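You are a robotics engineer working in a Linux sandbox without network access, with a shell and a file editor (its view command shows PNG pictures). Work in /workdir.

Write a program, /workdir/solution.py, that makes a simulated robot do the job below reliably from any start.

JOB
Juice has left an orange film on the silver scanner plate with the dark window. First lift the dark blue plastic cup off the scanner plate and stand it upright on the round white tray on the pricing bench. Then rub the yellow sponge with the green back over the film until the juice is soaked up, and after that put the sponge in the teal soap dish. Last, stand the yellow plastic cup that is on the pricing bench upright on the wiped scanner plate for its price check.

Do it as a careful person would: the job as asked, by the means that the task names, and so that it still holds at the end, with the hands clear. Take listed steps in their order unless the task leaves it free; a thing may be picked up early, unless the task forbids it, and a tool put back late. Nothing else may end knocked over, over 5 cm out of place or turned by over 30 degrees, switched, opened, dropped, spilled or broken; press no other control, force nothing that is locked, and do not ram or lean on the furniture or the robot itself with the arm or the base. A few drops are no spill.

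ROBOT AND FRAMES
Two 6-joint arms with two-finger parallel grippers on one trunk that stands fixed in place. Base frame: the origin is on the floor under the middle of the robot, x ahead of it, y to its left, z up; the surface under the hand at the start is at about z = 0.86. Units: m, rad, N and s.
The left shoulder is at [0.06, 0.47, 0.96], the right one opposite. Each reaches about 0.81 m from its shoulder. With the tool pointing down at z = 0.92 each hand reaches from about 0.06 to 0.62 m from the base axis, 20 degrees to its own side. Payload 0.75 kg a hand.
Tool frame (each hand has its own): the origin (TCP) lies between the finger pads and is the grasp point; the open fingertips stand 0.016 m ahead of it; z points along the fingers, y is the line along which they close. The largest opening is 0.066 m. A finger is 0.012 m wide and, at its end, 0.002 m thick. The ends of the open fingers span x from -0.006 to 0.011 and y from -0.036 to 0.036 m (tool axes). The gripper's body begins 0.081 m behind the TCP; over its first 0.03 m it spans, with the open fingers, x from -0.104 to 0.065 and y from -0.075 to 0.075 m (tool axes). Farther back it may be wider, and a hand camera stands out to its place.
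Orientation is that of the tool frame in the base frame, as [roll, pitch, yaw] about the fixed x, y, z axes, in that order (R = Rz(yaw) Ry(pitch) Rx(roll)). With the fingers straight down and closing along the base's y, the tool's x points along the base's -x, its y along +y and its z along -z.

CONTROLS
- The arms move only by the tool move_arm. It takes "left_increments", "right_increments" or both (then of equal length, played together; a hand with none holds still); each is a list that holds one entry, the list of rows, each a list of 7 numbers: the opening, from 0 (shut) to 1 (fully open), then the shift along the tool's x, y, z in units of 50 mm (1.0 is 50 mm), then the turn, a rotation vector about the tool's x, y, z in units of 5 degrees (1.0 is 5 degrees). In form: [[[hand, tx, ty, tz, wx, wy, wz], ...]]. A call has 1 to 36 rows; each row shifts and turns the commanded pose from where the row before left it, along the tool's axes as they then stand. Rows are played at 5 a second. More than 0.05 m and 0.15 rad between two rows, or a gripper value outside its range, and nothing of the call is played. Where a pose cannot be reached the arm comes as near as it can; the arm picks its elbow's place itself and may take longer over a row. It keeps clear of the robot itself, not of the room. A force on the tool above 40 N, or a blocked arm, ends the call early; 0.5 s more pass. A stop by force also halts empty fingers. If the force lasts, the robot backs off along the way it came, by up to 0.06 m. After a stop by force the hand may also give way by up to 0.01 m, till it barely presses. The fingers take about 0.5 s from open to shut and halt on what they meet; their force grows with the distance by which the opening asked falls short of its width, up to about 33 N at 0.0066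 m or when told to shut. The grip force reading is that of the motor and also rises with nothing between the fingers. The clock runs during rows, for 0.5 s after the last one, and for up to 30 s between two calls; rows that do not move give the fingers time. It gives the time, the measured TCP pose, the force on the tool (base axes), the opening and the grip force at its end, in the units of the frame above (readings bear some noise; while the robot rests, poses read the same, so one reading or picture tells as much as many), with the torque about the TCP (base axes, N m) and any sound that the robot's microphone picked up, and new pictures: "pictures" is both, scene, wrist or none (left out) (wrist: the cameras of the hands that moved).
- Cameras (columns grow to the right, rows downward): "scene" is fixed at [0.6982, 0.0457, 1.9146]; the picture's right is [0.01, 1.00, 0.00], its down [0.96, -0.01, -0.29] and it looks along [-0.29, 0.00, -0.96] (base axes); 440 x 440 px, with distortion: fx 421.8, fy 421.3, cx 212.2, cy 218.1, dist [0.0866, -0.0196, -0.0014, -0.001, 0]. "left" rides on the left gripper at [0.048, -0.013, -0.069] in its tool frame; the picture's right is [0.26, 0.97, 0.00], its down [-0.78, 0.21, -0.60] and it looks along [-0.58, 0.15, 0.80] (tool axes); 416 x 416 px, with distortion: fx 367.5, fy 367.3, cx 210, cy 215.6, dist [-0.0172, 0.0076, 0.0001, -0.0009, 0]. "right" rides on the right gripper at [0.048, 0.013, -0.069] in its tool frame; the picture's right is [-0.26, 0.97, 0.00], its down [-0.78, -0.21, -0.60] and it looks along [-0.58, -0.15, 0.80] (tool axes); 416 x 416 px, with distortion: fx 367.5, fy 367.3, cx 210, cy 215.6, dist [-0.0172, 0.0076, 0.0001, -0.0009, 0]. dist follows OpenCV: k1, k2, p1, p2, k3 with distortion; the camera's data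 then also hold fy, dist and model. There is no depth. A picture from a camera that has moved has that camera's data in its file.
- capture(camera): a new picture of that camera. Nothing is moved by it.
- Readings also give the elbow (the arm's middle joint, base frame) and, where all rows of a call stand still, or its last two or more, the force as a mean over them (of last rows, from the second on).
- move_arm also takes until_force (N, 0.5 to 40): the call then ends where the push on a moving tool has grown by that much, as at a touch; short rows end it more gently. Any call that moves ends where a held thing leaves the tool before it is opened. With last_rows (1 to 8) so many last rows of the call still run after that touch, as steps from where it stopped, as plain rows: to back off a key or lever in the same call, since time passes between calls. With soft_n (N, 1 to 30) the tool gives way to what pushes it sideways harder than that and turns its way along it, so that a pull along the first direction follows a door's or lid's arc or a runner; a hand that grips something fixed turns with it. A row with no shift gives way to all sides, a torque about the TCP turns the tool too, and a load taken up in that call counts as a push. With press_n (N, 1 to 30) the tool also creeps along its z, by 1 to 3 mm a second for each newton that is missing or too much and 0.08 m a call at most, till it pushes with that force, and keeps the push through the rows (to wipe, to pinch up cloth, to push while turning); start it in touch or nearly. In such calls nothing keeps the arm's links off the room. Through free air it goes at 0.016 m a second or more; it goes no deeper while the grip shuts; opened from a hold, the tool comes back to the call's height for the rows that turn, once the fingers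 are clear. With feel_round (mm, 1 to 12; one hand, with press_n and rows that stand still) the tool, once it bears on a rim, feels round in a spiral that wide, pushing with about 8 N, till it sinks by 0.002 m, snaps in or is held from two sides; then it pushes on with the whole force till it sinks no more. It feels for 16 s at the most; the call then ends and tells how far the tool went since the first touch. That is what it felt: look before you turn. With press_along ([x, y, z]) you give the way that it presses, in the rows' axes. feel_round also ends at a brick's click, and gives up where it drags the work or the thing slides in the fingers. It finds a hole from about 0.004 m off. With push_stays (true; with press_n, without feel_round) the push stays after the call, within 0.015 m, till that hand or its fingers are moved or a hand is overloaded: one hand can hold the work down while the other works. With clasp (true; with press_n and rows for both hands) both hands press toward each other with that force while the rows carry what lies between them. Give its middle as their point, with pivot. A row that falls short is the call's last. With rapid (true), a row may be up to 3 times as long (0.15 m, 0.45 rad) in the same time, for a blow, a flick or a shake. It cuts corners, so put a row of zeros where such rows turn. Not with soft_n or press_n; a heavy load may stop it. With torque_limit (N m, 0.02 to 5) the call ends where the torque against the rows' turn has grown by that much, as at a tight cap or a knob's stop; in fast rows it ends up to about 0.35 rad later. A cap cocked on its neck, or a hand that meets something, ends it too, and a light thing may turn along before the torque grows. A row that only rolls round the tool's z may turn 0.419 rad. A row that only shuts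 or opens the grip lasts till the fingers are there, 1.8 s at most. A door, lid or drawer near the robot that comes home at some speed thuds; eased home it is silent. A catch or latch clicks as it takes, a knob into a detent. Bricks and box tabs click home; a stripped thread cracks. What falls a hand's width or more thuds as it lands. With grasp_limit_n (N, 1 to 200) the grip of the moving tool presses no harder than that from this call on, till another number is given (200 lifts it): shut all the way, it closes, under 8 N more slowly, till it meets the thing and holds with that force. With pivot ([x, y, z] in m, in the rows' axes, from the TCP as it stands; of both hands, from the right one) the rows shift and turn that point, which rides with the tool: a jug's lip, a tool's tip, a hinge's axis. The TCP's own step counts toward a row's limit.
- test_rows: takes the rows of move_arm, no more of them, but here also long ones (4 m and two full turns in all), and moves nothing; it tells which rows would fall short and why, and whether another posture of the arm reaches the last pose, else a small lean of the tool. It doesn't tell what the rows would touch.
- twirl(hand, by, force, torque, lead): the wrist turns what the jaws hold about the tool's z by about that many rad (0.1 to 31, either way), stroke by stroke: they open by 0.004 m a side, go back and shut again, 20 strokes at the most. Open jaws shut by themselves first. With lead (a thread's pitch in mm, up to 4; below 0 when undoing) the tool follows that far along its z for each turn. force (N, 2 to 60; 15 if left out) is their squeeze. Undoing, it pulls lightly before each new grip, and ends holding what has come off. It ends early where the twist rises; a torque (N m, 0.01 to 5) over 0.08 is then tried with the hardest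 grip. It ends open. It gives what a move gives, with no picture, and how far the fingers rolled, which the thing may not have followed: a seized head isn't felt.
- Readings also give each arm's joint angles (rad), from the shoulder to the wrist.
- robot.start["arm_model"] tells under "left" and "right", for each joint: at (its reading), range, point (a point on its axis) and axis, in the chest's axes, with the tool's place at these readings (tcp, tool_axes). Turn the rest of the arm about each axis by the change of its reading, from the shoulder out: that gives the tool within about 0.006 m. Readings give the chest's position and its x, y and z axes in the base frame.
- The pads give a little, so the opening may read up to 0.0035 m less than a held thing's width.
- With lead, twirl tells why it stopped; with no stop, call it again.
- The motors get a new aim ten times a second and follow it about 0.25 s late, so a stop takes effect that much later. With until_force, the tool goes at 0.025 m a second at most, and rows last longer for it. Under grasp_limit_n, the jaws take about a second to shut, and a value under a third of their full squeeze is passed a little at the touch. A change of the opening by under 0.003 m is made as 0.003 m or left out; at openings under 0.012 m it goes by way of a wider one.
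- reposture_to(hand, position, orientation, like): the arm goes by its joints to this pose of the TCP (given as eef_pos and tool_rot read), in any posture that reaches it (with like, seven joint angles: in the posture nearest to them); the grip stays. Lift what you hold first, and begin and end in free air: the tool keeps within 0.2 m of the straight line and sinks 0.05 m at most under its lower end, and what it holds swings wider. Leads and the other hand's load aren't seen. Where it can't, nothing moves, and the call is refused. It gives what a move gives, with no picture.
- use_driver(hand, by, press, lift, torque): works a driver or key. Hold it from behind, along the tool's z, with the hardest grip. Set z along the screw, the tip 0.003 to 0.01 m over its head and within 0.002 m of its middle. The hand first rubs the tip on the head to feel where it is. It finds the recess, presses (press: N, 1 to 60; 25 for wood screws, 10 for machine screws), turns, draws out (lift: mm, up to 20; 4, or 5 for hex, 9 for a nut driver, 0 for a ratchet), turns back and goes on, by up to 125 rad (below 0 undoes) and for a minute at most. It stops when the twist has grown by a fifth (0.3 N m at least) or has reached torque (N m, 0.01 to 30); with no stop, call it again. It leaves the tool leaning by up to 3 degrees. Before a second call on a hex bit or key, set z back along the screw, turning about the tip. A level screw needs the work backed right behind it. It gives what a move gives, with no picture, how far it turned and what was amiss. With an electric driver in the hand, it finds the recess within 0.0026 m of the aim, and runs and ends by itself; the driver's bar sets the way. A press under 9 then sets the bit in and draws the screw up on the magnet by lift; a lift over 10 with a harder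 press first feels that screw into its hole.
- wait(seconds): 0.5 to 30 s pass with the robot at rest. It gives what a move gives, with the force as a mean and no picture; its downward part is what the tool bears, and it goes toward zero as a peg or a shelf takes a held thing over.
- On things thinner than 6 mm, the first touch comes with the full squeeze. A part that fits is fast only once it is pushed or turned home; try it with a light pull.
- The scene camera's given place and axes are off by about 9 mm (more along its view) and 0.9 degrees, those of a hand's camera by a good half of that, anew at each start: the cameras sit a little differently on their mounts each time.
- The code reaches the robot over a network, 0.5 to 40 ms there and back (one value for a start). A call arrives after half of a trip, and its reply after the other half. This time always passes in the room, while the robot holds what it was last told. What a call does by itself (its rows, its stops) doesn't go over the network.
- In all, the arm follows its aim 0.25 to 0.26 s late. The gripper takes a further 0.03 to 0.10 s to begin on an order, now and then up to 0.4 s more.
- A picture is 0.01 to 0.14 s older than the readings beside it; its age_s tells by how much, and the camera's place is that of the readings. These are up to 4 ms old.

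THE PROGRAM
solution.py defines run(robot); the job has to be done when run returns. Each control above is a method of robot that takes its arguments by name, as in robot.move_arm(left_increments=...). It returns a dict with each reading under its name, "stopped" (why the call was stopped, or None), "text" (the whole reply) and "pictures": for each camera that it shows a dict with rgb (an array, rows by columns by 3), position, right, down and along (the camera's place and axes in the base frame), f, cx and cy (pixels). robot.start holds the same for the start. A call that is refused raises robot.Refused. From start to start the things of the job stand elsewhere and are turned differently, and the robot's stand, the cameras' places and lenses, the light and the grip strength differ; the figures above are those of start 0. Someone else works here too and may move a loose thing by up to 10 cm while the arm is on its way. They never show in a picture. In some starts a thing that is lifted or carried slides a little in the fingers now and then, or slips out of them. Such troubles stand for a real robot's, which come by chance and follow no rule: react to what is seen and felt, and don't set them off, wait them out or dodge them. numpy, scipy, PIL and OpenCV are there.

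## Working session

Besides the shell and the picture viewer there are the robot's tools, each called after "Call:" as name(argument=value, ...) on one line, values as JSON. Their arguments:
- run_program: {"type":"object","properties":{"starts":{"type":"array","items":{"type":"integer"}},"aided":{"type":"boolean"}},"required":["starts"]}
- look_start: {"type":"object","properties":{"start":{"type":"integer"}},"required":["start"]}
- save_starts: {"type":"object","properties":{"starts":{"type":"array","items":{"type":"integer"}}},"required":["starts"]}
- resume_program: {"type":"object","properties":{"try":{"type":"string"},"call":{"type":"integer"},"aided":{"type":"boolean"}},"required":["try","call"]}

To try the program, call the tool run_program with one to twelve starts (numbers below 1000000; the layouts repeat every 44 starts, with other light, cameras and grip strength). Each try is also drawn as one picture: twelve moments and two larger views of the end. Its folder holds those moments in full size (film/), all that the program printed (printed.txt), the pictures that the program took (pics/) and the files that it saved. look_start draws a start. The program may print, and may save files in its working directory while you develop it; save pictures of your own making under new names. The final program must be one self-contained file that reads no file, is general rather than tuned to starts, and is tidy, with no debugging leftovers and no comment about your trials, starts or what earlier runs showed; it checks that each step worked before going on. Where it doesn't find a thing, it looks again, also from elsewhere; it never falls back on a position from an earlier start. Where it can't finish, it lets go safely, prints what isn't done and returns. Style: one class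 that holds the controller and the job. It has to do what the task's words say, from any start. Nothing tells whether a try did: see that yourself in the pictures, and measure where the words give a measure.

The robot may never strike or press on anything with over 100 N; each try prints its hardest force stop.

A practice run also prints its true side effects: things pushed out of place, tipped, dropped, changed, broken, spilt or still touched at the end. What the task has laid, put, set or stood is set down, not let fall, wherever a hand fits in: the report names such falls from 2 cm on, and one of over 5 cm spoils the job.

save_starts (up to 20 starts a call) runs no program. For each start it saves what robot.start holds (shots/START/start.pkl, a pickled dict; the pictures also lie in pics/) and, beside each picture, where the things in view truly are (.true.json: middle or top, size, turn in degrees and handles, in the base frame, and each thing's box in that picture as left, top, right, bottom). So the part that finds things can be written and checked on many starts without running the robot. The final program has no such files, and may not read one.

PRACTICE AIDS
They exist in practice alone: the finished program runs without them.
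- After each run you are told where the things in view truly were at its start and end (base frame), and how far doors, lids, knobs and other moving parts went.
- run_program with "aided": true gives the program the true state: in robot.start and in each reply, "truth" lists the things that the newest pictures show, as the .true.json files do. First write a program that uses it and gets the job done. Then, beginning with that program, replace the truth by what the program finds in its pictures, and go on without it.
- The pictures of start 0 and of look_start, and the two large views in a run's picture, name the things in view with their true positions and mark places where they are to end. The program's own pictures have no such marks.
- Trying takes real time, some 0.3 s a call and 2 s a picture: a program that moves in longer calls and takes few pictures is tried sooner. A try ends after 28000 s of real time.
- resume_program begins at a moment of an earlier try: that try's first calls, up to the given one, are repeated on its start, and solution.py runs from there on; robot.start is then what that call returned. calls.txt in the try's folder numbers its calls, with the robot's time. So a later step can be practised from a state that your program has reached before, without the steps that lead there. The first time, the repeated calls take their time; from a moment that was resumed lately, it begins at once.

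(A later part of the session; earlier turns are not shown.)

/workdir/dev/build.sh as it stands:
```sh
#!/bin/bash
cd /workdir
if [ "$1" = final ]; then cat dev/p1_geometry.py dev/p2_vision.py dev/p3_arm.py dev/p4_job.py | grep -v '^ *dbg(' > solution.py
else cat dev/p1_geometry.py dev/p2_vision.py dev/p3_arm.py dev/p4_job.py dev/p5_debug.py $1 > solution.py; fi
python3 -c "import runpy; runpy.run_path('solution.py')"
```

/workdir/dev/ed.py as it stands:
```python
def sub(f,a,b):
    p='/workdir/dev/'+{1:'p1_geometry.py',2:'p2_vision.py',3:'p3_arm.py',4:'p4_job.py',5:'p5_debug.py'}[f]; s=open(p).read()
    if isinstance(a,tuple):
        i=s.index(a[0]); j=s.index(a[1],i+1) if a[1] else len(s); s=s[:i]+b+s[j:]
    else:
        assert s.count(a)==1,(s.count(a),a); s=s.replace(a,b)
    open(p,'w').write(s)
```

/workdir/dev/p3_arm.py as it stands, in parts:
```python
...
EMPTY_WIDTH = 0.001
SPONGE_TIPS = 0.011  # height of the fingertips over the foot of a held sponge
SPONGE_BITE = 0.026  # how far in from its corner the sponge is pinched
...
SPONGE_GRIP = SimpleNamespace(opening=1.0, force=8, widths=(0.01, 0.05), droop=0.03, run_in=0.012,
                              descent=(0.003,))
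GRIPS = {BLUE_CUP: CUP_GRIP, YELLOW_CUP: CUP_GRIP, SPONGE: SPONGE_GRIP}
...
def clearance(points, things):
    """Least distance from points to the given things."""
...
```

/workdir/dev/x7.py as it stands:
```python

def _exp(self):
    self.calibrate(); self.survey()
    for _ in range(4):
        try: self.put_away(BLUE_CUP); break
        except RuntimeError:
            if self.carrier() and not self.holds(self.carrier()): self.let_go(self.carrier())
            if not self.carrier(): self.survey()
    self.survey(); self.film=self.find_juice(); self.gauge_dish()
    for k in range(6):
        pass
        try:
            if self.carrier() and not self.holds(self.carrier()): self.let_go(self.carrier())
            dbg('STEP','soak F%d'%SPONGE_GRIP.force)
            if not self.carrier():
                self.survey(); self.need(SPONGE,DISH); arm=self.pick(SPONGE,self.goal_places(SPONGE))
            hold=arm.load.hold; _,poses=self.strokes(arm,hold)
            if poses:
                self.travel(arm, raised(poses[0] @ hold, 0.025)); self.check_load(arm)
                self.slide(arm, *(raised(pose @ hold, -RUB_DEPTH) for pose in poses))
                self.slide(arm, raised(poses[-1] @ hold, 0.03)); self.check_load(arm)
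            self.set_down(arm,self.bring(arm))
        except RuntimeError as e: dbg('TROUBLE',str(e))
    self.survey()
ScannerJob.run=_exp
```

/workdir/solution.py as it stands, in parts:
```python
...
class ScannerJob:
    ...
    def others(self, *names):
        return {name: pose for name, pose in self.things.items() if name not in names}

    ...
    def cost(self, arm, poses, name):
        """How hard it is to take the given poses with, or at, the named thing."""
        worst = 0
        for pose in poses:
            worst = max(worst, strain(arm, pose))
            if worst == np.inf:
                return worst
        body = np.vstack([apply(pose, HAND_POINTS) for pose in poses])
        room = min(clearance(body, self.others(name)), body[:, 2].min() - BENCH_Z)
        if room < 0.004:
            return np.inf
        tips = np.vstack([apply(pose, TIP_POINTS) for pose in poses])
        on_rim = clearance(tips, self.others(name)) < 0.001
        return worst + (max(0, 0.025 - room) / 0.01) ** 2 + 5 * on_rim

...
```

Call:
run_program(starts=[6,1,12,20], aided=true)

```text
start 6: the program ran to its end; ended at 17 s after 4 calls; force stops 0; side effects: none; picture: runs/021_start6/film.png
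truly, at the start (base frame, m): plastic cup middle [0.577, -0.113, 0.912], turned 67.0 degrees; round tray middle [0.393, -0.357, 0.876], turned 91.0 degrees; sponge middle [0.366, -0.021, 0.876]; soap dish middle [0.484, 0.028, 0.873], turned -89.0 degrees; plastic cup middle [0.532, 0.213, 0.91], turned 99.0 degrees; scanner plate top [0.66, -0.05, 0.862], turned -90.0 degrees; promotion sticker middle [0.538, -0.615, 0.861], turned -94.0 degrees; backing card middle [0.54, -0.58, 0.86], turned -94.0 degrees; promotion sticker middle [0.542, -0.545, 0.861], turned -94.0 degrees; tea towel middle [0.593, -0.9, 0.863], its own corners [[0.473, -1.063, 0.861], [0.478, -1.061, 0.863], [0.477, -1.054, 0.864], [0.478, -1.05, 0.866]], 27% lying open
truly, at the end (base frame, m): plastic cup middle [0.577, -0.113, 0.912], turned 67.0 degrees; round tray middle [0.393, -0.357, 0.876], turned 91.0 degrees; sponge middle [0.366, -0.021, 0.876]; soap dish middle [0.484, 0.028, 0.873], turned -89.0 degrees; plastic cup middle [0.532, 0.213, 0.91], turned 99.0 degrees; scanner plate top [0.66, -0.05, 0.862], turned -90.0 degrees; promotion sticker middle [0.538, -0.615, 0.861], turned -94.0 degrees; backing card middle [0.54, -0.58, 0.86], turned -94.0 degrees; promotion sticker middle [0.542, -0.545, 0.861], turned -94.0 degrees
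CRASH TypeError('wrap() takes 1 positional argument but 2 were given')

start 1: the program ran to its end; ended at 25 s after 5 calls; force stops 0; side effects: none; picture: runs/021_start1/film.png
truly, at the start (base frame, m): plastic cup middle [0.555, -0.016, 0.912], turned -91.0 degrees; round tray middle [0.325, -0.292, 0.876], turned 17.0 degrees; sponge middle [0.321, 0.027, 0.876]; soap dish middle [0.41, 0.239, 0.872], turned -98.0 degrees; plastic cup middle [0.547, 0.273, 0.91], turned 56.0 degrees; scanner plate top [0.66, 0.05, 0.862], turned -90.0 degrees
truly, at the end (base frame, m): plastic cup middle [0.555, -0.016, 0.912], turned -91.0 degrees; round tray middle [0.325, -0.292, 0.876], turned 17.0 degrees; sponge middle [0.321, 0.027, 0.876]; soap dish middle [0.41, 0.239, 0.872], turned -98.0 degrees; plastic cup middle [0.547, 0.273, 0.91], turned 56.0 degrees; scanner plate top [0.66, 0.05, 0.862], turned -90.0 degrees; promotion sticker middle [0.537, -0.515, 0.861], turned -94.0 degrees; backing card middle [0.54, -0.48, 0.86], turned -94.0 degrees; tea towel middle [0.593, -0.8, 0.863], its own corners [[0.473, -0.963, 0.861], [0.478, -0.961, 0.863], [0.477, -0.955, 0.864], [0.477, -0.95, 0.866]], 27% lying open; promotion sticker middle [0.542, -0.445, 0.861], turned -94.0 degrees
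CRASH TypeError('wrap() takes 1 positional argument but 2 were given')

start 12: the program ran to its end; ended at 21 s after 4 calls; force stops 0; side effects: none; picture: runs/021_start12/film.png
truly, at the start (base frame, m): plastic cup middle [0.56, 0.09, 0.912], turned -90.0 degrees; round tray middle [0.348, -0.155, 0.876], turned 167.0 degrees; sponge middle [0.262, 0.165, 0.876]; soap dish middle [0.381, 0.425, 0.872], turned 31.0 degrees; plastic cup middle [0.645, 0.353, 0.91], turned 134.0 degrees; scanner plate top [0.66, 0.15, 0.862], turned -90.0 degrees
truly, at the end (base frame, m): plastic cup middle [0.56, 0.09, 0.912], turned -90.0 degrees; round tray middle [0.348, -0.155, 0.876], turned 167.0 degrees; sponge middle [0.262, 0.165, 0.876]; soap dish middle [0.381, 0.425, 0.872], turned 31.0 degrees; plastic cup middle [0.645, 0.353, 0.91], turned 134.0 degrees; scanner plate top [0.66, 0.15, 0.862], turned -90.0 degrees; tea towel middle [0.593, -0.7, 0.863], its own corners [[0.473, -0.863, 0.861], [0.478, -0.861, 0.863], [0.477, -0.855, 0.864], [0.477, -0.85, 0.866]], 27% lying open
CRASH TypeError('wrap() takes 1 positional argument but 2 were given')

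start 20: the program ran to its end; ended at 11 s after 3 calls; force stops 0; side effects: none; picture: runs/021_start20/film.png
truly, at the start (base frame, m): plastic cup middle [0.573, 0.051, 0.912], turned 172.0 degrees; round tray middle [0.322, -0.151, 0.876], turned -67.0 degrees; sponge middle [0.365, 0.1, 0.876]; soap dish middle [0.374, 0.35, 0.872], turned 112.0 degrees; plastic cup middle [0.643, 0.244, 0.91], turned -170.0 degrees; scanner plate top [0.66, 0.1, 0.862], turned -90.0 degrees; tea towel middle [0.593, -0.75, 0.863], its own corners [[0.473, -0.913, 0.861], [0.478, -0.911, 0.863], [0.477, -0.905, 0.864], [0.477, -0.9, 0.866]], 27% lying open; backing card middle [0.54, -0.43, 0.86], turned -94.0 degrees; promotion sticker middle [0.542, -0.395, 0.861], turned -94.0 degrees; delivery docket middle [0.7, -0.43, 0.86], turned -86.0 degrees
truly, at the end (base frame, m): plastic cup middle [0.573, 0.051, 0.912], turned 172.0 degrees; round tray middle [0.322, -0.151, 0.876], turned -67.0 degrees; sponge middle [0.365, 0.1, 0.876]; soap dish middle [0.374, 0.35, 0.872], turned 112.0 degrees; plastic cup middle [0.643, 0.244, 0.91], turned -170.0 degrees; scanner plate top [0.66, 0.1, 0.862], turned -90.0 degrees; tea towel middle [0.593, -0.75, 0.863], its own corners [[0.473, -0.913, 0.861], [0.478, -0.911, 0.863], [0.477, -0.905, 0.864], [0.477, -0.9, 0.866]], 27% lying open
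CRASH TypeError('wrap() takes 1 positional argument but 2 were given')
```

```bash
cd /workdir && python3 dev/spw.py 021
```

```text
1 
6 
12 
20 
```

```bash
cd /workdir && tail -n 8 runs/021_start6/log.txt | cut -c1-140; sed -i 's/return np.degrees(wrap(np.arctan2(d\[1\],d\[0\]),np.pi))/return np.degrees(wrap(2*np.arctan2(d[1],d[0]))\/2)/' dev/p5_debug.py; grep -n "wrap(.*, *np.pi)" dev/p[1-35]_*.py dev/p4_job.py dev/x7.py; dev/build.sh dev/x7.py
```

```text
  File "solution.py", line 1319, in _truth
    o.append('%s(%.0f %.0f %.0f %s)'%(t['name'][:2],*(np.array(t['centre'])*1e3),'top%.0f y%.0f'%(t['top_z']*1e3,_syaw(t)) if 'top_z' in t e
                                                                                                                 ~~~~~^^^
  File "solution.py", line 1314, in _syaw
    return np.degrees(wrap(np.arctan2(d[1],d[0]),np.pi))
                      ~~~~^^^^^^^^^^^^^^^^^^^^^^^^^^^^^
TypeError: wrap() takes 1 positional argument but 2 were given
```

Call:
run_program(starts=[6,1,12,20], aided=true)

```text
start 6: the program ran to its end; ended at 634 s after 258 calls; force stops 0; side effects: sponge is still touched; picture: runs/022_start6/film.png
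truly, at the start (base frame, m): plastic cup middle [0.577, -0.113, 0.912], turned 67.0 degrees; round tray middle [0.393, -0.357, 0.876], turned 91.0 degrees; sponge middle [0.366, -0.021, 0.876]; soap dish middle [0.484, 0.028, 0.873], turned -89.0 degrees; plastic cup middle [0.532, 0.213, 0.91], turned 99.0 degrees; scanner plate top [0.66, -0.05, 0.862], turned -90.0 degrees; promotion sticker middle [0.538, -0.615, 0.861], turned -94.0 degrees; backing card middle [0.54, -0.58, 0.86], turned -94.0 degrees; promotion sticker middle [0.542, -0.545, 0.861], turned -94.0 degrees; tea towel middle [0.593, -0.9, 0.863], its own corners [[0.473, -1.063, 0.861], [0.478, -1.061, 0.863], [0.477, -1.054, 0.864], [0.478, -1.05, 0.866]], 27% lying open
truly, at the end (base frame, m): plastic cup middle [0.409, -0.355, 0.913], turned 64.0 degrees; round tray middle [0.393, -0.357, 0.876], turned 91.0 degrees; sponge middle [0.517, 0.006, 0.923]; soap dish middle [0.49, 0.042, 0.873], turned -90.0 degrees; plastic cup middle [0.532, 0.213, 0.91], turned 99.0 degrees; scanner plate top [0.66, -0.05, 0.862], turned -90.0 degrees
truly, parts that move: print key slides from 0 (shut) to 3 (open) mm: -0 at the start, -0 to -0 on the way, -0 at the end; printer lid turns from 0 (shut) to 95 (open) degrees: -0 at the start, -0 to -0 on the way, -0 at the end; clear key slides from 0 (shut) to 3 (open) mm: -0 at the start, -0 to -0 on the way, -0 at the end; price checker switch turns from -12 (shut) to 12 (open) degrees: 12 at the start, 12 to 12 on the way, 12 at the end; barcode scanner trigger turns from 0 (shut) to 12 (open) degrees: -0 at the start, -0 to -0 on the way, -0 at the end

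start 1: the program ran to its end; ended at 660 s after 263 calls; force stops 0; side effects: none; picture: runs/022_start1/film.png
truly, at the start (base frame, m): plastic cup middle [0.555, -0.016, 0.912], turned -91.0 degrees; round tray middle [0.325, -0.292, 0.876], turned 17.0 degrees; sponge middle [0.321, 0.027, 0.876]; soap dish middle [0.41, 0.239, 0.872], turned -98.0 degrees; plastic cup middle [0.547, 0.273, 0.91], turned 56.0 degrees; scanner plate top [0.66, 0.05, 0.862], turned -90.0 degrees
truly, at the end (base frame, m): plastic cup middle [0.339, -0.285, 0.913], turned -99.0 degrees; round tray middle [0.325, -0.292, 0.876], turned 17.0 degrees; sponge middle [0.415, 0.249, 0.89]; soap dish middle [0.415, 0.248, 0.872], turned -101.0 degrees; plastic cup middle [0.547, 0.273, 0.91], turned 56.0 degrees; scanner plate top [0.66, 0.05, 0.862], turned -90.0 degrees; promotion sticker middle [0.537, -0.515, 0.861], turned -94.0 degrees; backing card middle [0.54, -0.48, 0.86], turned -94.0 degrees; tea towel middle [0.593, -0.8, 0.863], its own corners [[0.473, -0.963, 0.861], [0.478, -0.961, 0.863], [0.477, -0.955, 0.864], [0.477, -0.95, 0.866]], 27% lying open
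truly, parts that move: print key slides from 0 (shut) to 3 (open) mm: -0 at the start, -0 to -0 on the way, -0 at the end; printer lid turns from 0 (shut) to 95 (open) degrees: -0 at the start, -0 to -0 on the way, -0 at the end; clear key slides from 0 (shut) to 3 (open) mm: -0 at the start, -0 to -0 on the way, -0 at the end; price checker switch turns from -12 (shut) to 12 (open) degrees: 12 at the start, 12 to 12 on the way, 12 at the end; barcode scanner trigger turns from 0 (shut) to 12 (open) degrees: -0 at the start, -0 to -0 on the way, -0 at the end

start 12: the program ran to its end; ended at 582 s after 250 calls; force stops 0; side effects: none; picture: runs/022_start12/film.png
truly, at the start (base frame, m): plastic cup middle [0.56, 0.09, 0.912], turned -90.0 degrees; round tray middle [0.348, -0.155, 0.876], turned 167.0 degrees; sponge middle [0.262, 0.165, 0.876]; soap dish middle [0.381, 0.425, 0.872], turned 31.0 degrees; plastic cup middle [0.645, 0.353, 0.91], turned 134.0 degrees; scanner plate top [0.66, 0.15, 0.862], turned -90.0 degrees
truly, at the end (base frame, m): plastic cup middle [0.35, -0.156, 0.913], turned -72.0 degrees; round tray middle [0.348, -0.155, 0.876], turned 167.0 degrees; sponge middle [0.373, 0.421, 0.89]; soap dish middle [0.374, 0.42, 0.872], turned 30.0 degrees; plastic cup middle [0.645, 0.353, 0.91], turned 134.0 degrees; scanner plate top [0.66, 0.15, 0.862], turned -90.0 degrees; tea towel middle [0.593, -0.7, 0.863], its own corners [[0.473, -0.863, 0.861], [0.478, -0.861, 0.863], [0.477, -0.855, 0.864], [0.477, -0.85, 0.866]], 27% lying open
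truly, parts that move: barcode scanner trigger turns from 0 (shut) to 12 (open) degrees: -0 at the start, -0 to -0 on the way, -0 at the end; price checker switch turns from -12 (shut) to 12 (open) degrees: 12 at the start, 12 to 12 on the way, 12 at the end; clear key slides from 0 (shut) to 3 (open) mm: -0 at the start, -0 to -0 on the way, -0 at the end; print key slides from 0 (shut) to 3 (open) mm: -0 at the start, -0 to -0 on the way, -0 at the end; printer lid turns from 0 (shut) to 95 (open) degrees: -0 at the start, -0 to -0 on the way, -0 at the end; left stock cupboard door turns from 0 (shut) to 108 (open) degrees: 0 at the start, 0 to 0 on the way, 0 at the end

start 20: the program ran to its end; ended at 843 s after 312 calls; force stops 0; side effects: none; picture: runs/022_start20/film.png
truly, at the start (base frame, m): plastic cup middle [0.573, 0.051, 0.912], turned 172.0 degrees; round tray middle [0.322, -0.151, 0.876], turned -67.0 degrees; sponge middle [0.365, 0.1, 0.876]; soap dish middle [0.374, 0.35, 0.872], turned 112.0 degrees; plastic cup middle [0.643, 0.244, 0.91], turned -170.0 degrees; scanner plate top [0.66, 0.1, 0.862], turned -90.0 degrees; tea towel middle [0.593, -0.75, 0.863], its own corners [[0.473, -0.913, 0.861], [0.478, -0.911, 0.863], [0.477, -0.905, 0.864], [0.477, -0.9, 0.866]], 27% lying open; backing card middle [0.54, -0.43, 0.86], turned -94.0 degrees; promotion sticker middle [0.542, -0.395, 0.861], turned -94.0 degrees; delivery docket middle [0.7, -0.43, 0.86], turned -86.0 degrees
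truly, at the end (base frame, m): plastic cup middle [0.322, -0.168, 0.913], turned 117.0 degrees; round tray middle [0.322, -0.152, 0.876], turned -67.0 degrees; sponge middle [0.373, 0.34, 0.89]; soap dish middle [0.372, 0.342, 0.872], turned 112.0 degrees; plastic cup middle [0.643, 0.244, 0.91], turned -170.0 degrees; scanner plate top [0.66, 0.1, 0.862], turned -90.0 degrees; tea towel middle [0.593, -0.75, 0.863], its own corners [[0.473, -0.913, 0.861], [0.478, -0.911, 0.863], [0.477, -0.905, 0.864], [0.477, -0.9, 0.866]], 27% lying open
truly, parts that move: barcode scanner trigger turns from 0 (shut) to 12 (open) degrees: -0 at the start, -0 to -0 on the way, -0 at the end; price checker switch turns from -12 (shut) to 12 (open) degrees: 12 at the start, 12 to 12 on the way, 12 at the end; print key slides from 0 (shut) to 3 (open) mm: -0 at the start, -0 to -0 on the way, -0 at the end; printer lid turns from 0 (shut) to 95 (open) degrees: -0 at the start, -0 to -0 on the way, -0 at the end; clear key slides from 0 (shut) to 3 (open) mm: -0 at the start, -0 to -0 on the way, -0 at the end
```

```bash
cd /workdir && python3 dev/spw.py 022
```

```text
1 
  F8 l35 G27 w23(5,1,0 y0) w22(5,-1,-1 y1) w22(5,-2,0 y0) w22(5,2,-1 y1) => off(-1,2) z891/912 
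  F8 l35 G27 w22(1,-1,-23 y2) w15(3,3,-13 y5) w15(3,0,-17 y0) w15(2,0,-21 y0) => off(-1,1) z890/909 dish(1,2) 
  F8 l35 G26 w18(0,-3,-22 y1) w15(3,4,-13 y6) w15(2,0,-17 y1) w15(1,-1,-21 y1) => off(-1,1) z890/910 dish(2,3) 
  F8 l35 G27 w22(0,-2,-23 y2) w15(3,4,-13 y7) w15(2,0,-17 y1) w15(2,-1,-21 y1) => off(0,1) z890/910 dish(1,3) 
  F8 l35 G29 w24(2,-2,-16 y1) w20(2,2,-11 y2) w20(3,-1,-12 y1) w20(4,1,-13 y2) => off(-1,1) z890/910 dish(1,1) 
  F8 l35 G27 w22(2,-1,-17 y0) w19(3,1,-11 y1) w19(3,0,-13 y1) w19(4,0,-14 y2) => off(0,1) z890/911
6 
  F8 r35 G29 w28(-3,-2,-6 y1) w26(-3,-3,-8 y2) w25(-1,-3,-10 y1) w25(-2,-1,-10 y1) w25(-2,-2,-10 y1) => off(-2,0) z891/911 dish(1,2) 
  F8 r35 G27 w26(-2,-4,-10 y-3) w26(-4,-4,-11 y-2) w22(-5,-4,-17 y-1) w22(-4,-4,-17 y0) => off(-2,2) z891/912 dish(1,2) 
  F8 r35 G25 w22(-2,-3,-14 y1) w22(-3,-3,-12 y1) w22(-4,-3,-14 y1) w22(-3,-3,-15 y1) => off(-1,2) z891/912 dish(1,3) 
  F8 r35 G26 w18(-7,-7,-24 y0) w18(-7,-3,-18 y3) w18(-6,-6,-20 y-1) w18(-7,-7,-24 y0) => off(-2,2) z891/912 dish(2,3) 
  F8 r35 G26 w17(-7,-7,-23 y0) w17(-8,-2,-18 y3) w17(-6,-6,-20 y-1) w17(-5,-5,-20 y-1) => off(-2,1) z891/912 dish(1,4) 
  F8 r35 G26 w18(-7,-7,-23 y-1) w18(-7,-2,-17 y1) w3(-3,-6,-27 y-4) w0(25,-39,0 y-51) !the sponge is not in the hand
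12 
  F8 l20 G27 w27(1,4,-2 y1) w27(0,1,-2 y1) w27(0,0,-3 y0) w27(1,1,-4 y1) => off(0,0) z890/908 dish(-1,0) 
  F8 l20 G26 w26(2,1,-6 y0) w26(0,0,-5 y1) w26(0,1,-5 y1) w26(1,1,-6 y1) => off(-1,0) z889/910 dish(1,0) 
  F8 l20 G27 w27(3,0,-3 y1) w27(0,1,-2 y0) w27(0,0,-2 y0) w27(2,1,-2 y2) => off(-2,0) z890/911 
  F8 l20 G27 w27(3,0,-4 y2) w27(0,1,-3 y0) w27(0,-1,-3 y0) w27(2,1,-2 y0) => off(-1,1) z890/911 dish(-4,-3) 
  F8 l20 G28 w27(3,0,-2 y1) w27(0,0,-2 y0) w27(0,0,-1 y0) w27(1,1,-2 y0) => off(-2,1) z890/911 dish(-3,-2) 
  F8 l20 G26 w26(3,0,-4 y1) w26(-1,0,-3 y1) w26(0,0,-3 y0) w26(1,2,-4 y1) => off(-1,1) z890/911
20 
  F8 l30 G26 w26(2,-5,-5 y0) w25(3,-7,-6 y-1) w25(2,-5,-8 y2) w25(3,-3,-7 y4) w25(3,-3,-7 y4) => off(-1,-1) z890/910 
  F8 l30 G26 w22(2,-2,-18 y-1) w23(1,-3,-14 y2) w23(1,-5,-16 y2) w23(2,-6,-15 y4) w23(2,-6,-16 y3) => off(-1,-1) z890/910 dish(0,-2) 
  F8 l30 G30 w25(3,0,-20 y-1) w25(-1,-4,-14 y0) w23(1,-5,-16 y2) w23(2,-6,-16 y3) w23(1,-6,-15 y4) => off(0,-2) z889/910 dish(-1,0) 
  F8 l30 G28 w24(2,-1,-19 y1) w23(0,-4,-13 y2) w23(0,-5,-14 y2) w23(2,-6,-15 y3) w23(2,-6,-14 y3) => off(-1,-1) z890/910 dish(0,-2) 
  F8 l30 G28 w23(3,0,-21 y-1) w23(0,-4,-15 y2) w23(0,-6,-15 y2) w23(1,-6,-15 y3) w23(2,-6,-16 y2) => off(-1,-1) z890/910 dish(-1,-7) 
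  F8 l30 G26 w27(4,-2,-2 y1) w24(2,-6,-4 y0) w24(2,-6,-3 y1) w24(2,-3,-1 y2) w24(2,-3,-1 y2) => off(1,-2) z890/910 dish(0,3)
```

```bash
cd /workdir && python3 - <<'E'
exec(open('dev/ed.py').read())
s=open('dev/p3_arm.py').read()
if 'SPONGE_TIPS = 0.011' in s:
    sub(3,"SPONGE_TIPS = 0.011","SPONGE_TIPS = 0.009")
    sub(3,"descent=(0.003,)","descent=(0.005,)")
    sub(4,"on_rim = clearance(tips, self.others(name)) < 0.001","on_rim = clearance(tips, self.others(name)) < -0.001")
E
dev/build.sh; grep -n "SPONGE_TIPS =\|descent=\|on_rim =" solution.py
```

```text
454:SPONGE_TIPS = 0.009  # height of the fingertips over the foot of a held sponge
463:                           descent=np.arange(0.03, -0.025, -0.006))
465:                              descent=(0.005,))
989:        on_rim = clearance(tips, self.others(name)) < -0.001
```

Call:
run_program(starts=[13,15,16,17,18,21,22,25,27,29,30,32], aided=true)

```text
start 13: the program ran to its end; ended at 333 s after 147 calls; force stops 0; side effects: none; picture: runs/023_start13/film.png
truly, at the start (base frame, m): plastic cup middle [0.56, 0.09, 0.912], turned -90.0 degrees; round tray middle [0.393, -0.119, 0.876], turned -172.0 degrees; sponge middle [0.276, 0.153, 0.876]; soap dish middle [0.38, 0.433, 0.872], turned -122.0 degrees; plastic cup middle [0.542, 0.356, 0.91], turned -171.0 degrees; scanner plate top [0.66, 0.15, 0.862], turned -90.0 degrees; promotion sticker middle [0.538, -0.415, 0.861], turned -94.0 degrees; backing card middle [0.54, -0.38, 0.86], turned -94.0 degrees; promotion sticker middle [0.542, -0.345, 0.861], turned -94.0 degrees; tea towel middle [0.593, -0.7, 0.863], its own corners [[0.473, -0.863, 0.861], [0.478, -0.861, 0.863], [0.477, -0.854, 0.864], [0.478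, -0.85, 0.866]], 27% lying open; delivery docket middle [0.7, -0.38, 0.86], turned -86.0 degrees
truly, at the end (base frame, m): plastic cup middle [0.392, -0.104, 0.913], turned -132.0 degrees; round tray middle [0.394, -0.12, 0.876], turned -172.0 degrees; sponge middle [0.381, 0.435, 0.891]; soap dish middle [0.38, 0.433, 0.872], turned -122.0 degrees; plastic cup middle [0.653, 0.152, 0.912], turned -151.0 degrees; scanner plate top [0.66, 0.15, 0.862], turned -90.0 degrees; tea towel middle [0.593, -0.7, 0.863], its own corners [[0.473, -0.863, 0.861], [0.478, -0.861, 0.863], [0.477, -0.854, 0.864], [0.478, -0.85, 0.866]], 27% lying open
truly, parts that move: barcode scanner trigger turns from 0 (shut) to 12 (open) degrees: -0 at the start, -0 to -0 on the way, -0 at the end; price checker switch turns from -12 (shut) to 12 (open) degrees: 12 at the start, 12 to 12 on the way, 12 at the end; print key slides from 0 (shut) to 3 (open) mm: -0 at the start, -0 to -0 on the way, -0 at the end; printer lid turns from 0 (shut) to 95 (open) degrees: -0 at the start, -0 to -0 on the way, -0 at the end; clear key slides from 0 (shut) to 3 (open) mm: -0 at the start, -0 to -0 on the way, -0 at the end; left stock cupboard door turns from 0 (shut) to 108 (open) degrees: 0 at the start, 0 to 0 on the way, 0 at the end

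start 15: the program ran to its end; ended at 320 s after 141 calls; force stops 0; side effects: none; picture: runs/023_start15/film.png
truly, at the start (base frame, m): plastic cup middle [0.55, 0.082, 0.912], turned 170.0 degrees; round tray middle [0.396, -0.144, 0.876], turned 93.0 degrees; sponge middle [0.431, 0.236, 0.876]; soap dish middle [0.362, 0.423, 0.872], turned 25.0 degrees; plastic cup middle [0.562, 0.442, 0.91], turned -118.0 degrees; scanner plate top [0.66, 0.15, 0.862], turned -90.0 degrees; promotion sticker middle [0.542, -0.345, 0.861], turned -94.0 degrees
truly, at the end (base frame, m): plastic cup middle [0.382, -0.149, 0.913], turned 92.0 degrees; round tray middle [0.396, -0.144, 0.876], turned 93.0 degrees; sponge middle [0.362, 0.423, 0.89]; soap dish middle [0.362, 0.423, 0.872], turned 25.0 degrees; plastic cup middle [0.652, 0.151, 0.912], turned -116.0 degrees; scanner plate top [0.66, 0.15, 0.862], turned -90.0 degrees; tea towel middle [0.593, -0.7, 0.863], its own corners [[0.473, -0.863, 0.861], [0.478, -0.861, 0.863], [0.477, -0.855, 0.864], [0.477, -0.85, 0.866]], 27% lying open
truly, parts that move: barcode scanner trigger turns from 0 (shut) to 12 (open) degrees: -0 at the start, -0 to -0 on the way, -0 at the end; price checker switch turns from -12 (shut) to 12 (open) degrees: 12 at the start, 12 to 12 on the way, 12 at the end; print key slides from 0 (shut) to 3 (open) mm: -0 at the start, -0 to -0 on the way, -0 at the end; printer lid turns from 0 (shut) to 95 (open) degrees: -0 at the start, -0 to -0 on the way, -0 at the end; clear key slides from 0 (shut) to 3 (open) mm: -0 at the start, -0 to -0 on the way, -0 at the end

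start 16: the program ran to its end; ended at 313 s after 141 calls; force stops 0; side effects: none; picture: runs/023_start16/film.png
truly, at the start (base frame, m): plastic cup middle [0.56, 0.09, 0.912], turned -90.0 degrees; round tray middle [0.459, -0.097, 0.876], turned -176.0 degrees; sponge middle [0.311, 0.157, 0.876]; soap dish middle [0.471, 0.413, 0.872], turned -92.0 degrees; plastic cup middle [0.666, 0.349, 0.91], turned 24.0 degrees; scanner plate top [0.66, 0.15, 0.862], turned -90.0 degrees; promotion sticker middle [0.538, -0.415, 0.861], turned -94.0 degrees; backing card middle [0.54, -0.38, 0.86], turned -94.0 degrees; promotion sticker middle [0.542, -0.345, 0.861], turned -94.0 degrees; tea towel middle [0.593, -0.7, 0.863], its own corners [[0.473, -0.863, 0.861], [0.478, -0.861, 0.863], [0.477, -0.854, 0.864], [0.478, -0.85, 0.866]], 27% lying open; delivery docket middle [0.7, -0.38, 0.86], turned -86.0 degrees
truly, at the end (base frame, m): plastic cup middle [0.46, -0.077, 0.913], turned -55.0 degrees; round tray middle [0.459, -0.097, 0.876], turned -176.0 degrees; sponge middle [0.47, 0.411, 0.891]; soap dish middle [0.471, 0.413, 0.872], turned -92.0 degrees; plastic cup middle [0.654, 0.151, 0.912], turned 37.0 degrees; scanner plate top [0.66, 0.15, 0.862], turned -90.0 degrees; tea towel middle [0.593, -0.7, 0.863], its own corners [[0.473, -0.863, 0.861], [0.478, -0.861, 0.863], [0.477, -0.854, 0.864], [0.478, -0.85, 0.866]], 27% lying open
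truly, parts that move: barcode scanner trigger turns from 0 (shut) to 12 (open) degrees: -0 at the start, -0 to -0 on the way, -0 at the end; price checker switch turns from -12 (shut) to 12 (open) degrees: 12 at the start, 12 to 12 on the way, 12 at the end; clear key slides from 0 (shut) to 3 (open) mm: -0 at the start, -0 to -0 on the way, -0 at the end; print key slides from 0 (shut) to 3 (open) mm: -0 at the start, -0 to -0 on the way, -0 at the end; printer lid turns from 0 (shut) to 95 (open) degrees: -0 at the start, -0 to -0 on the way, -0 at the end

start 17: the program ran to its end; ended at 312 s after 145 calls; force stops 0; side effects: none; picture: runs/023_start17/film.png
truly, at the start (base frame, m): plastic cup middle [0.56, 0.09, 0.912], turned -90.0 degrees; round tray middle [0.344, -0.157, 0.876], turned 92.0 degrees; sponge middle [0.32, 0.029, 0.876]; soap dish middle [0.354, 0.277, 0.872], turned 12.0 degrees; plastic cup middle [0.568, 0.44, 0.91], turned -109.0 degrees; scanner plate top [0.66, 0.15, 0.862], turned -90.0 degrees; tea towel middle [0.593, -0.7, 0.863], its own corners [[0.473, -0.863, 0.861], [0.478, -0.861, 0.863], [0.477, -0.855, 0.864], [0.477, -0.85, 0.866]], 27% lying open; promotion sticker middle [0.537, -0.415, 0.861], turned -94.0 degrees; backing card middle [0.54, -0.38, 0.86], turned -94.0 degrees; promotion sticker middle [0.542, -0.345, 0.861], turned -94.0 degrees
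truly, at the end (base frame, m): plastic cup middle [0.349, -0.159, 0.913], turned -98.0 degrees; round tray middle [0.345, -0.159, 0.876], turned 92.0 degrees; sponge middle [0.354, 0.277, 0.891]; soap dish middle [0.354, 0.277, 0.872], turned 12.0 degrees; plastic cup middle [0.659, 0.153, 0.912], turned -165.0 degrees; scanner plate top [0.66, 0.15, 0.862], turned -90.0 degrees; tea towel middle [0.593, -0.7, 0.863], its own corners [[0.473, -0.863, 0.861], [0.478, -0.861, 0.863], [0.477, -0.855, 0.864], [0.477, -0.85, 0.866]], 27% lying open
truly, parts that move: barcode scanner trigger turns from 0 (shut) to 12 (open) degrees: -0 at the start, -0 to -0 on the way, -0 at the end; price checker switch turns from -12 (shut) to 12 (open) degrees: 12 at the start, 12 to 12 on the way, 12 at the end; print key slides from 0 (shut) to 3 (open) mm: -0 at the start, -0 to -0 on the way, -0 at the end; printer lid turns from 0 (shut) to 95 (open) degrees: -0 at the start, -0 to -0 on the way, -0 at the end; clear key slides from 0 (shut) to 3 (open) mm: -0 at the start, -0 to -0 on the way, -0 at the end

start 18: the program ran to its end; ended at 313 s after 144 calls; force stops 0; side effects: none; picture: runs/023_start18/film.png
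truly, at the start (base frame, m): plastic cup middle [0.571, 0.083, 0.912], turned -5.0 degrees; round tray middle [0.348, -0.13, 0.876], turned -15.0 degrees; sponge middle [0.394, 0.104, 0.876]; soap dish middle [0.4, 0.467, 0.872], turned 38.0 degrees; plastic cup middle [0.657, 0.368, 0.91], turned -178.0 degrees; scanner plate top [0.66, 0.15, 0.862], turned -90.0 degrees; promotion sticker middle [0.538, -0.415, 0.861], turned -94.0 degrees; backing card middle [0.54, -0.38, 0.86], turned -94.0 degrees; promotion sticker middle [0.542, -0.345, 0.861], turned -94.0 degrees; tea towel middle [0.593, -0.7, 0.863], its own corners [[0.473, -0.863, 0.861], [0.478, -0.861, 0.863], [0.477, -0.854, 0.864], [0.478, -0.85, 0.866]], 27% lying open; delivery docket middle [0.7, -0.38, 0.86], turned -86.0 degrees
truly, at the end (base frame, m): plastic cup middle [0.342, -0.126, 0.913], turned -25.0 degrees; round tray middle [0.348, -0.13, 0.876], turned -15.0 degrees; sponge middle [0.399, 0.467, 0.89]; soap dish middle [0.4, 0.467, 0.872], turned 38.0 degrees; plastic cup middle [0.666, 0.141, 0.912], turned -172.0 degrees; scanner plate top [0.66, 0.15, 0.862], turned -90.0 degrees; tea towel middle [0.593, -0.7, 0.863], its own corners [[0.473, -0.863, 0.861], [0.478, -0.861, 0.863], [0.477, -0.854, 0.864], [0.478, -0.85, 0.866]], 27% lying open
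truly, parts that move: barcode scanner trigger turns from 0 (shut) to 12 (open) degrees: -0 at the start, -0 to -0 on the way, -0 at the end; price checker switch turns from -12 (shut) to 12 (open) degrees: 12 at the start, 12 to 12 on the way, 12 at the end; print key slides from 0 (shut) to 3 (open) mm: -0 at the start, -0 to -0 on the way, -0 at the end; printer lid turns from 0 (shut) to 95 (open) degrees: -0 at the start, -0 to -0 on the way, -0 at the end; clear key slides from 0 (shut) to 3 (open) mm: -0 at the start, -0 to -0 on the way, -0 at the end

start 21: the program ran to its end; ended at 372 s after 155 calls; force stops 0; side effects: none; picture: runs/023_start21/film.png
truly, at the start (base frame, m): plastic cup middle [0.56, 0.09, 0.912], turned -90.0 degrees; round tray middle [0.393, -0.115, 0.876], turned 76.0 degrees; sponge middle [0.307, 0.215, 0.876]; soap dish middle [0.473, 0.342, 0.872], turned -85.0 degrees; plastic cup middle [0.655, 0.327, 0.91], turned 98.0 degrees; scanner plate top [0.66, 0.15, 0.862], turned -90.0 degrees; promotion sticker middle [0.542, -0.345, 0.861], turned -94.0 degrees
truly, at the end (base frame, m): plastic cup middle [0.392, -0.111, 0.913], turned -79.0 degrees; round tray middle [0.394, -0.118, 0.876], turned 76.0 degrees; sponge middle [0.472, 0.342, 0.891]; soap dish middle [0.473, 0.342, 0.872], turned -85.0 degrees; plastic cup middle [0.662, 0.147, 0.912], turned 113.0 degrees; scanner plate top [0.66, 0.15, 0.862], turned -90.0 degrees; tea towel middle [0.593, -0.7, 0.863], its own corners [[0.473, -0.863, 0.861], [0.478, -0.861, 0.863], [0.477, -0.854, 0.864], [0.478, -0.85, 0.866]], 27% lying open
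truly, parts that move: barcode scanner trigger turns from 0 (shut) to 12 (open) degrees: -0 at the start, -0 to -0 on the way, -0 at the end; price checker switch turns from -12 (shut) to 12 (open) degrees: 12 at the start, 12 to 12 on the way, 12 at the end; print key slides from 0 (shut) to 3 (open) mm: -0 at the start, -0 to -0 on the way, -0 at the end; printer lid turns from 0 (shut) to 95 (open) degrees: -0 at the start, -0 to -0 on the way, -0 at the end; clear key slides from 0 (shut) to 3 (open) mm: -0 at the start, -0 to -0 on the way, -0 at the end

start 22: the program ran to its end; ended at 354 s after 151 calls; force stops 0; side effects: none; picture: runs/023_start22/film.png
truly, at the start (base frame, m): plastic cup middle [0.564, 0.046, 0.912], turned 41.0 degrees; round tray middle [0.32, -0.162, 0.876], turned -159.0 degrees; sponge middle [0.337, 0.105, 0.876]; soap dish middle [0.312, 0.334, 0.872], turned -127.0 degrees; plastic cup middle [0.495, 0.397, 0.91], turned -22.0 degrees; scanner plate top [0.66, 0.1, 0.862], turned -90.0 degrees; tea towel middle [0.593, -0.75, 0.863], its own corners [[0.473, -0.913, 0.861], [0.478, -0.911, 0.863], [0.477, -0.904, 0.864], [0.478, -0.9, 0.866]], 27% lying open; backing card middle [0.54, -0.43, 0.86], turned -94.0 degrees; promotion sticker middle [0.542, -0.395, 0.861], turned -94.0 degrees; delivery docket middle [0.7, -0.43, 0.86], turned -86.0 degrees
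truly, at the end (base frame, m): plastic cup middle [0.315, -0.158, 0.913], turned 40.0 degrees; round tray middle [0.32, -0.162, 0.876], turned -159.0 degrees; sponge middle [0.312, 0.336, 0.89]; soap dish middle [0.312, 0.334, 0.872], turned -127.0 degrees; plastic cup middle [0.646, 0.11, 0.912], turned -69.0 degrees; tea towel middle [0.593, -0.75, 0.863], its own corners [[0.473, -0.913, 0.861], [0.478, -0.911, 0.863], [0.477, -0.904, 0.864], [0.478, -0.9, 0.866]], 27% lying open; backing card middle [0.54, -0.43, 0.86], turned -94.0 degrees
truly, parts that move: price checker switch turns from -12 (shut) to 12 (open) degrees: 12 at the start, 12 to 12 on the way, 12 at the end; print key slides from 0 (shut) to 3 (open) mm: -0 at the start, -0 to -0 on the way, -0 at the end; printer lid turns from 0 (shut) to 95 (open) degrees: -0 at the start, -0 to -0 on the way, -0 at the end; barcode scanner trigger turns from 0 (shut) to 12 (open) degrees: -0 at the start, -0 to -0 on the way, -0 at the end; clear key slides from 0 (shut) to 3 (open) mm: -0 at the start, -0 to -0 on the way, -0 at the end

start 25: the program ran to its end; ended at 324 s after 144 calls; force stops 0; side effects: none; picture: runs/023_start25/film.png
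truly, at the start (base frame, m): plastic cup middle [0.56, 0.09, 0.912], turned -90.0 degrees; round tray middle [0.308, -0.155, 0.876], turned 6.0 degrees; sponge middle [0.251, 0.118, 0.876]; soap dish middle [0.448, 0.375, 0.872], turned 124.0 degrees; plastic cup middle [0.663, 0.389, 0.91], turned 75.0 degrees; scanner plate top [0.66, 0.15, 0.862], turned -90.0 degrees; promotion sticker middle [0.542, -0.345, 0.861], turned -94.0 degrees
truly, at the end (base frame, m): plastic cup middle [0.303, -0.15, 0.913], turned -154.0 degrees; round tray middle [0.308, -0.155, 0.876], turned 6.0 degrees; sponge middle [0.446, 0.376, 0.891]; soap dish middle [0.448, 0.375, 0.872], turned 124.0 degrees; plastic cup middle [0.672, 0.129, 0.912], turned 15.0 degrees; scanner plate top [0.66, 0.15, 0.862], turned -90.0 degrees; tea towel middle [0.593, -0.7, 0.863], its own corners [[0.473, -0.863, 0.861], [0.478, -0.861, 0.863], [0.477, -0.855, 0.864], [0.477, -0.85, 0.866]], 27% lying open
truly, parts that move: price checker switch turns from -12 (shut) to 12 (open) degrees: 12 at the start, 12 to 12 on the way, 12 at the end; print key slides from 0 (shut) to 3 (open) mm: -0 at the start, -0 to -0 on the way, -0 at the end; printer lid turns from 0 (shut) to 95 (open) degrees: -0 at the start, -0 to -0 on the way, -0 at the end; barcode scanner trigger turns from 0 (shut) to 12 (open) degrees: -0 at the start, -0 to -0 on the way, -0 at the end; clear key slides from 0 (shut) to 3 (open) mm: -0 at the start, -0 to -0 on the way, -0 at the end

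start 27: the program ran to its end; ended at 368 s after 156 calls; force stops 0; side effects: none; picture: runs/023_start27/film.png
truly, at the start (base frame, m): plastic cup middle [0.553, -0.021, 0.912], turned 89.0 degrees; round tray middle [0.319, -0.256, 0.876], turned 112.0 degrees; sponge middle [0.354, 0.015, 0.876]; soap dish middle [0.391, 0.215, 0.872], turned 42.0 degrees; plastic cup middle [0.551, 0.283, 0.91], turned 49.0 degrees; scanner plate top [0.66, 0.05, 0.862], turned -90.0 degrees
truly, at the end (base frame, m): plastic cup middle [0.333, -0.236, 0.913], turned 93.0 degrees; round tray middle [0.319, -0.256, 0.876], turned 112.0 degrees; sponge middle [0.392, 0.217, 0.891]; soap dish middle [0.391, 0.215, 0.872], turned 42.0 degrees; plastic cup middle [0.658, 0.038, 0.912], turned -91.0 degrees; scanner plate top [0.66, 0.05, 0.862], turned -90.0 degrees; promotion sticker middle [0.538, -0.515, 0.861], turned -94.0 degrees; backing card middle [0.54, -0.48, 0.86], turned -94.0 degrees; tea towel middle [0.593, -0.8, 0.863], its own corners [[0.473, -0.963, 0.861], [0.478, -0.961, 0.863], [0.477, -0.954, 0.864], [0.478, -0.95, 0.866]], 27% lying open
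truly, parts that move: print key slides from 0 (shut) to 3 (open) mm: -0 at the start, -0 to -0 on the way, -0 at the end; printer lid turns from 0 (shut) to 95 (open) degrees: -0 at the start, -0 to -0 on the way, -0 at the end; clear key slides from 0 (shut) to 3 (open) mm: -0 at the start, -0 to -0 on the way, -0 at the end; price checker switch turns from -12 (shut) to 12 (open) degrees: 12 at the start, 12 to 12 on the way, 12 at the end; barcode scanner trigger turns from 0 (shut) to 12 (open) degrees: -0 at the start, -0 to -0 on the way, -0 at the end

start 29: the program ran to its end; ended at 317 s after 142 calls; force stops 0; side effects: none; picture: runs/023_start29/film.png
truly, at the start (base frame, m): plastic cup middle [0.558, 0.106, 0.912], turned 32.0 degrees; round tray middle [0.324, -0.25, 0.876], turned -89.0 degrees; sponge middle [0.391, 0.176, 0.876]; soap dish middle [0.326, 0.396, 0.872], turned 167.0 degrees; plastic cup middle [0.542, 0.398, 0.91], turned 42.0 degrees; scanner plate top [0.66, 0.15, 0.862], turned -90.0 degrees; tea towel middle [0.593, -0.7, 0.863], its own corners [[0.473, -0.863, 0.861], [0.478, -0.861, 0.863], [0.477, -0.854, 0.864], [0.478, -0.85, 0.866]], 27% lying open; promotion sticker middle [0.538, -0.415, 0.861], turned -94.0 degrees; backing card middle [0.54, -0.38, 0.86], turned -94.0 degrees; promotion sticker middle [0.542, -0.345, 0.861], turned -94.0 degrees; delivery docket middle [0.7, -0.38, 0.86], turned -86.0 degrees
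truly, at the end (base frame, m): plastic cup middle [0.306, -0.222, 0.913], turned 40.0 degrees; round tray middle [0.324, -0.25, 0.876], turned -89.0 degrees; sponge middle [0.327, 0.394, 0.89]; soap dish middle [0.326, 0.396, 0.872], turned 167.0 degrees; plastic cup middle [0.664, 0.149, 0.912], turned -4.0 degrees; tea towel middle [0.593, -0.7, 0.863], its own corners [[0.473, -0.863, 0.861], [0.478, -0.861, 0.863], [0.477, -0.854, 0.864], [0.478, -0.85, 0.866]], 27% lying open
truly, parts that move: barcode scanner trigger turns from 0 (shut) to 12 (open) degrees: -0 at the start, -0 to -0 on the way, -0 at the end; price checker switch turns from -12 (shut) to 12 (open) degrees: 12 at the start, 12 to 12 on the way, 12 at the end; clear key slides from 0 (shut) to 3 (open) mm: -0 at the start, -0 to -0 on the way, -0 at the end; print key slides from 0 (shut) to 3 (open) mm: -0 at the start, -0 to -0 on the way, -0 at the end; printer lid turns from 0 (shut) to 95 (open) degrees: -0 at the start, -0 to -0 on the way, -0 at the end

start 30: the program ran to its end; ended at 326 s after 146 calls; force stops 0; side effects: none; picture: runs/023_start30/film.png
truly, at the start (base frame, m): plastic cup middle [0.571, 0.104, 0.912], turned -8.0 degrees; round tray middle [0.466, -0.15, 0.876], turned -103.0 degrees; sponge middle [0.414, 0.117, 0.876]; soap dish middle [0.421, 0.289, 0.872], turned -150.0 degrees; plastic cup middle [0.656, 0.369, 0.91], turned -177.0 degrees; scanner plate top [0.66, 0.15, 0.862], turned -90.0 degrees; promotion sticker middle [0.542, -0.345, 0.861], turned -94.0 degrees
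truly, at the end (base frame, m): plastic cup middle [0.453, -0.123, 0.913], turned -10.0 degrees; round tray middle [0.466, -0.151, 0.876], turned -103.0 degrees; sponge middle [0.419, 0.288, 0.89]; soap dish middle [0.419, 0.288, 0.872], turned -151.0 degrees; plastic cup middle [0.662, 0.148, 0.912], turned -174.0 degrees; scanner plate top [0.66, 0.15, 0.862], turned -90.0 degrees; tea towel middle [0.593, -0.7, 0.863], its own corners [[0.473, -0.863, 0.861], [0.478, -0.861, 0.863], [0.477, -0.855, 0.864], [0.477, -0.85, 0.866]], 27% lying open
truly, parts that move: price checker switch turns from -12 (shut) to 12 (open) degrees: 12 at the start, 12 to 12 on the way, 12 at the end; print key slides from 0 (shut) to 3 (open) mm: -0 at the start, -0 to -0 on the way, -0 at the end; printer lid turns from 0 (shut) to 95 (open) degrees: -0 at the start, -0 to -0 on the way, -0 at the end; barcode scanner trigger turns from 0 (shut) to 12 (open) degrees: -0 at the start, -0 to -0 on the way, -0 at the end; clear key slides from 0 (shut) to 3 (open) mm: -0 at the start, -0 to -0 on the way, -0 at the end

start 32: the program ran to its end; ended at 326 s after 148 calls; force stops 0; side effects: none; picture: runs/023_start32/film.png
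truly, at the start (base frame, m): plastic cup middle [0.57, -0.014, 0.912], turned 27.0 degrees; round tray middle [0.37, -0.311, 0.876], turned -178.0 degrees; sponge middle [0.294, -0.083, 0.876]; soap dish middle [0.329, 0.161, 0.872], turned -43.0 degrees; plastic cup middle [0.517, 0.273, 0.91], turned -151.0 degrees; scanner plate top [0.66, 0.05, 0.862], turned -90.0 degrees; tea towel middle [0.593, -0.8, 0.863], its own corners [[0.473, -0.963, 0.861], [0.478, -0.961, 0.863], [0.477, -0.954, 0.864], [0.478, -0.95, 0.866]], 27% lying open; promotion sticker middle [0.538, -0.515, 0.861], turned -94.0 degrees; backing card middle [0.54, -0.48, 0.86], turned -94.0 degrees; promotion sticker middle [0.542, -0.445, 0.861], turned -94.0 degrees
truly, at the end (base frame, m): plastic cup middle [0.375, -0.31, 0.913], turned -24.0 degrees; round tray middle [0.37, -0.311, 0.876], turned -178.0 degrees; sponge middle [0.331, 0.16, 0.891]; soap dish middle [0.329, 0.161, 0.872], turned -43.0 degrees; plastic cup middle [0.653, 0.06, 0.912], turned -116.0 degrees; promotion sticker middle [0.538, -0.515, 0.861], turned -94.0 degrees; backing card middle [0.54, -0.48, 0.86], turned -94.0 degrees; tea towel middle [0.593, -0.8, 0.863], its own corners [[0.473, -0.963, 0.861], [0.478, -0.961, 0.863], [0.477, -0.954, 0.864], [0.478, -0.95, 0.866]], 27% lying open; promotion sticker middle [0.542, -0.445, 0.861], turned -94.0 degrees
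truly, parts that move: print key slides from 0 (shut) to 3 (open) mm: -0 at the start, -0 to -0 on the way, -0 at the end; printer lid turns from 0 (shut) to 95 (open) degrees: -0 at the start, -0 to -0 on the way, -0 at the end; clear key slides from 0 (shut) to 3 (open) mm: -0 at the start, -0 to -0 on the way, -0 at the end; price checker switch turns from -12 (shut) to 12 (open) degrees: 12 at the start, 12 to 12 on the way, 12 at the end; barcode scanner trigger turns from 0 (shut) to 12 (open) degrees: -0 at the start, -0 to -0 on the way, -0 at the end
```

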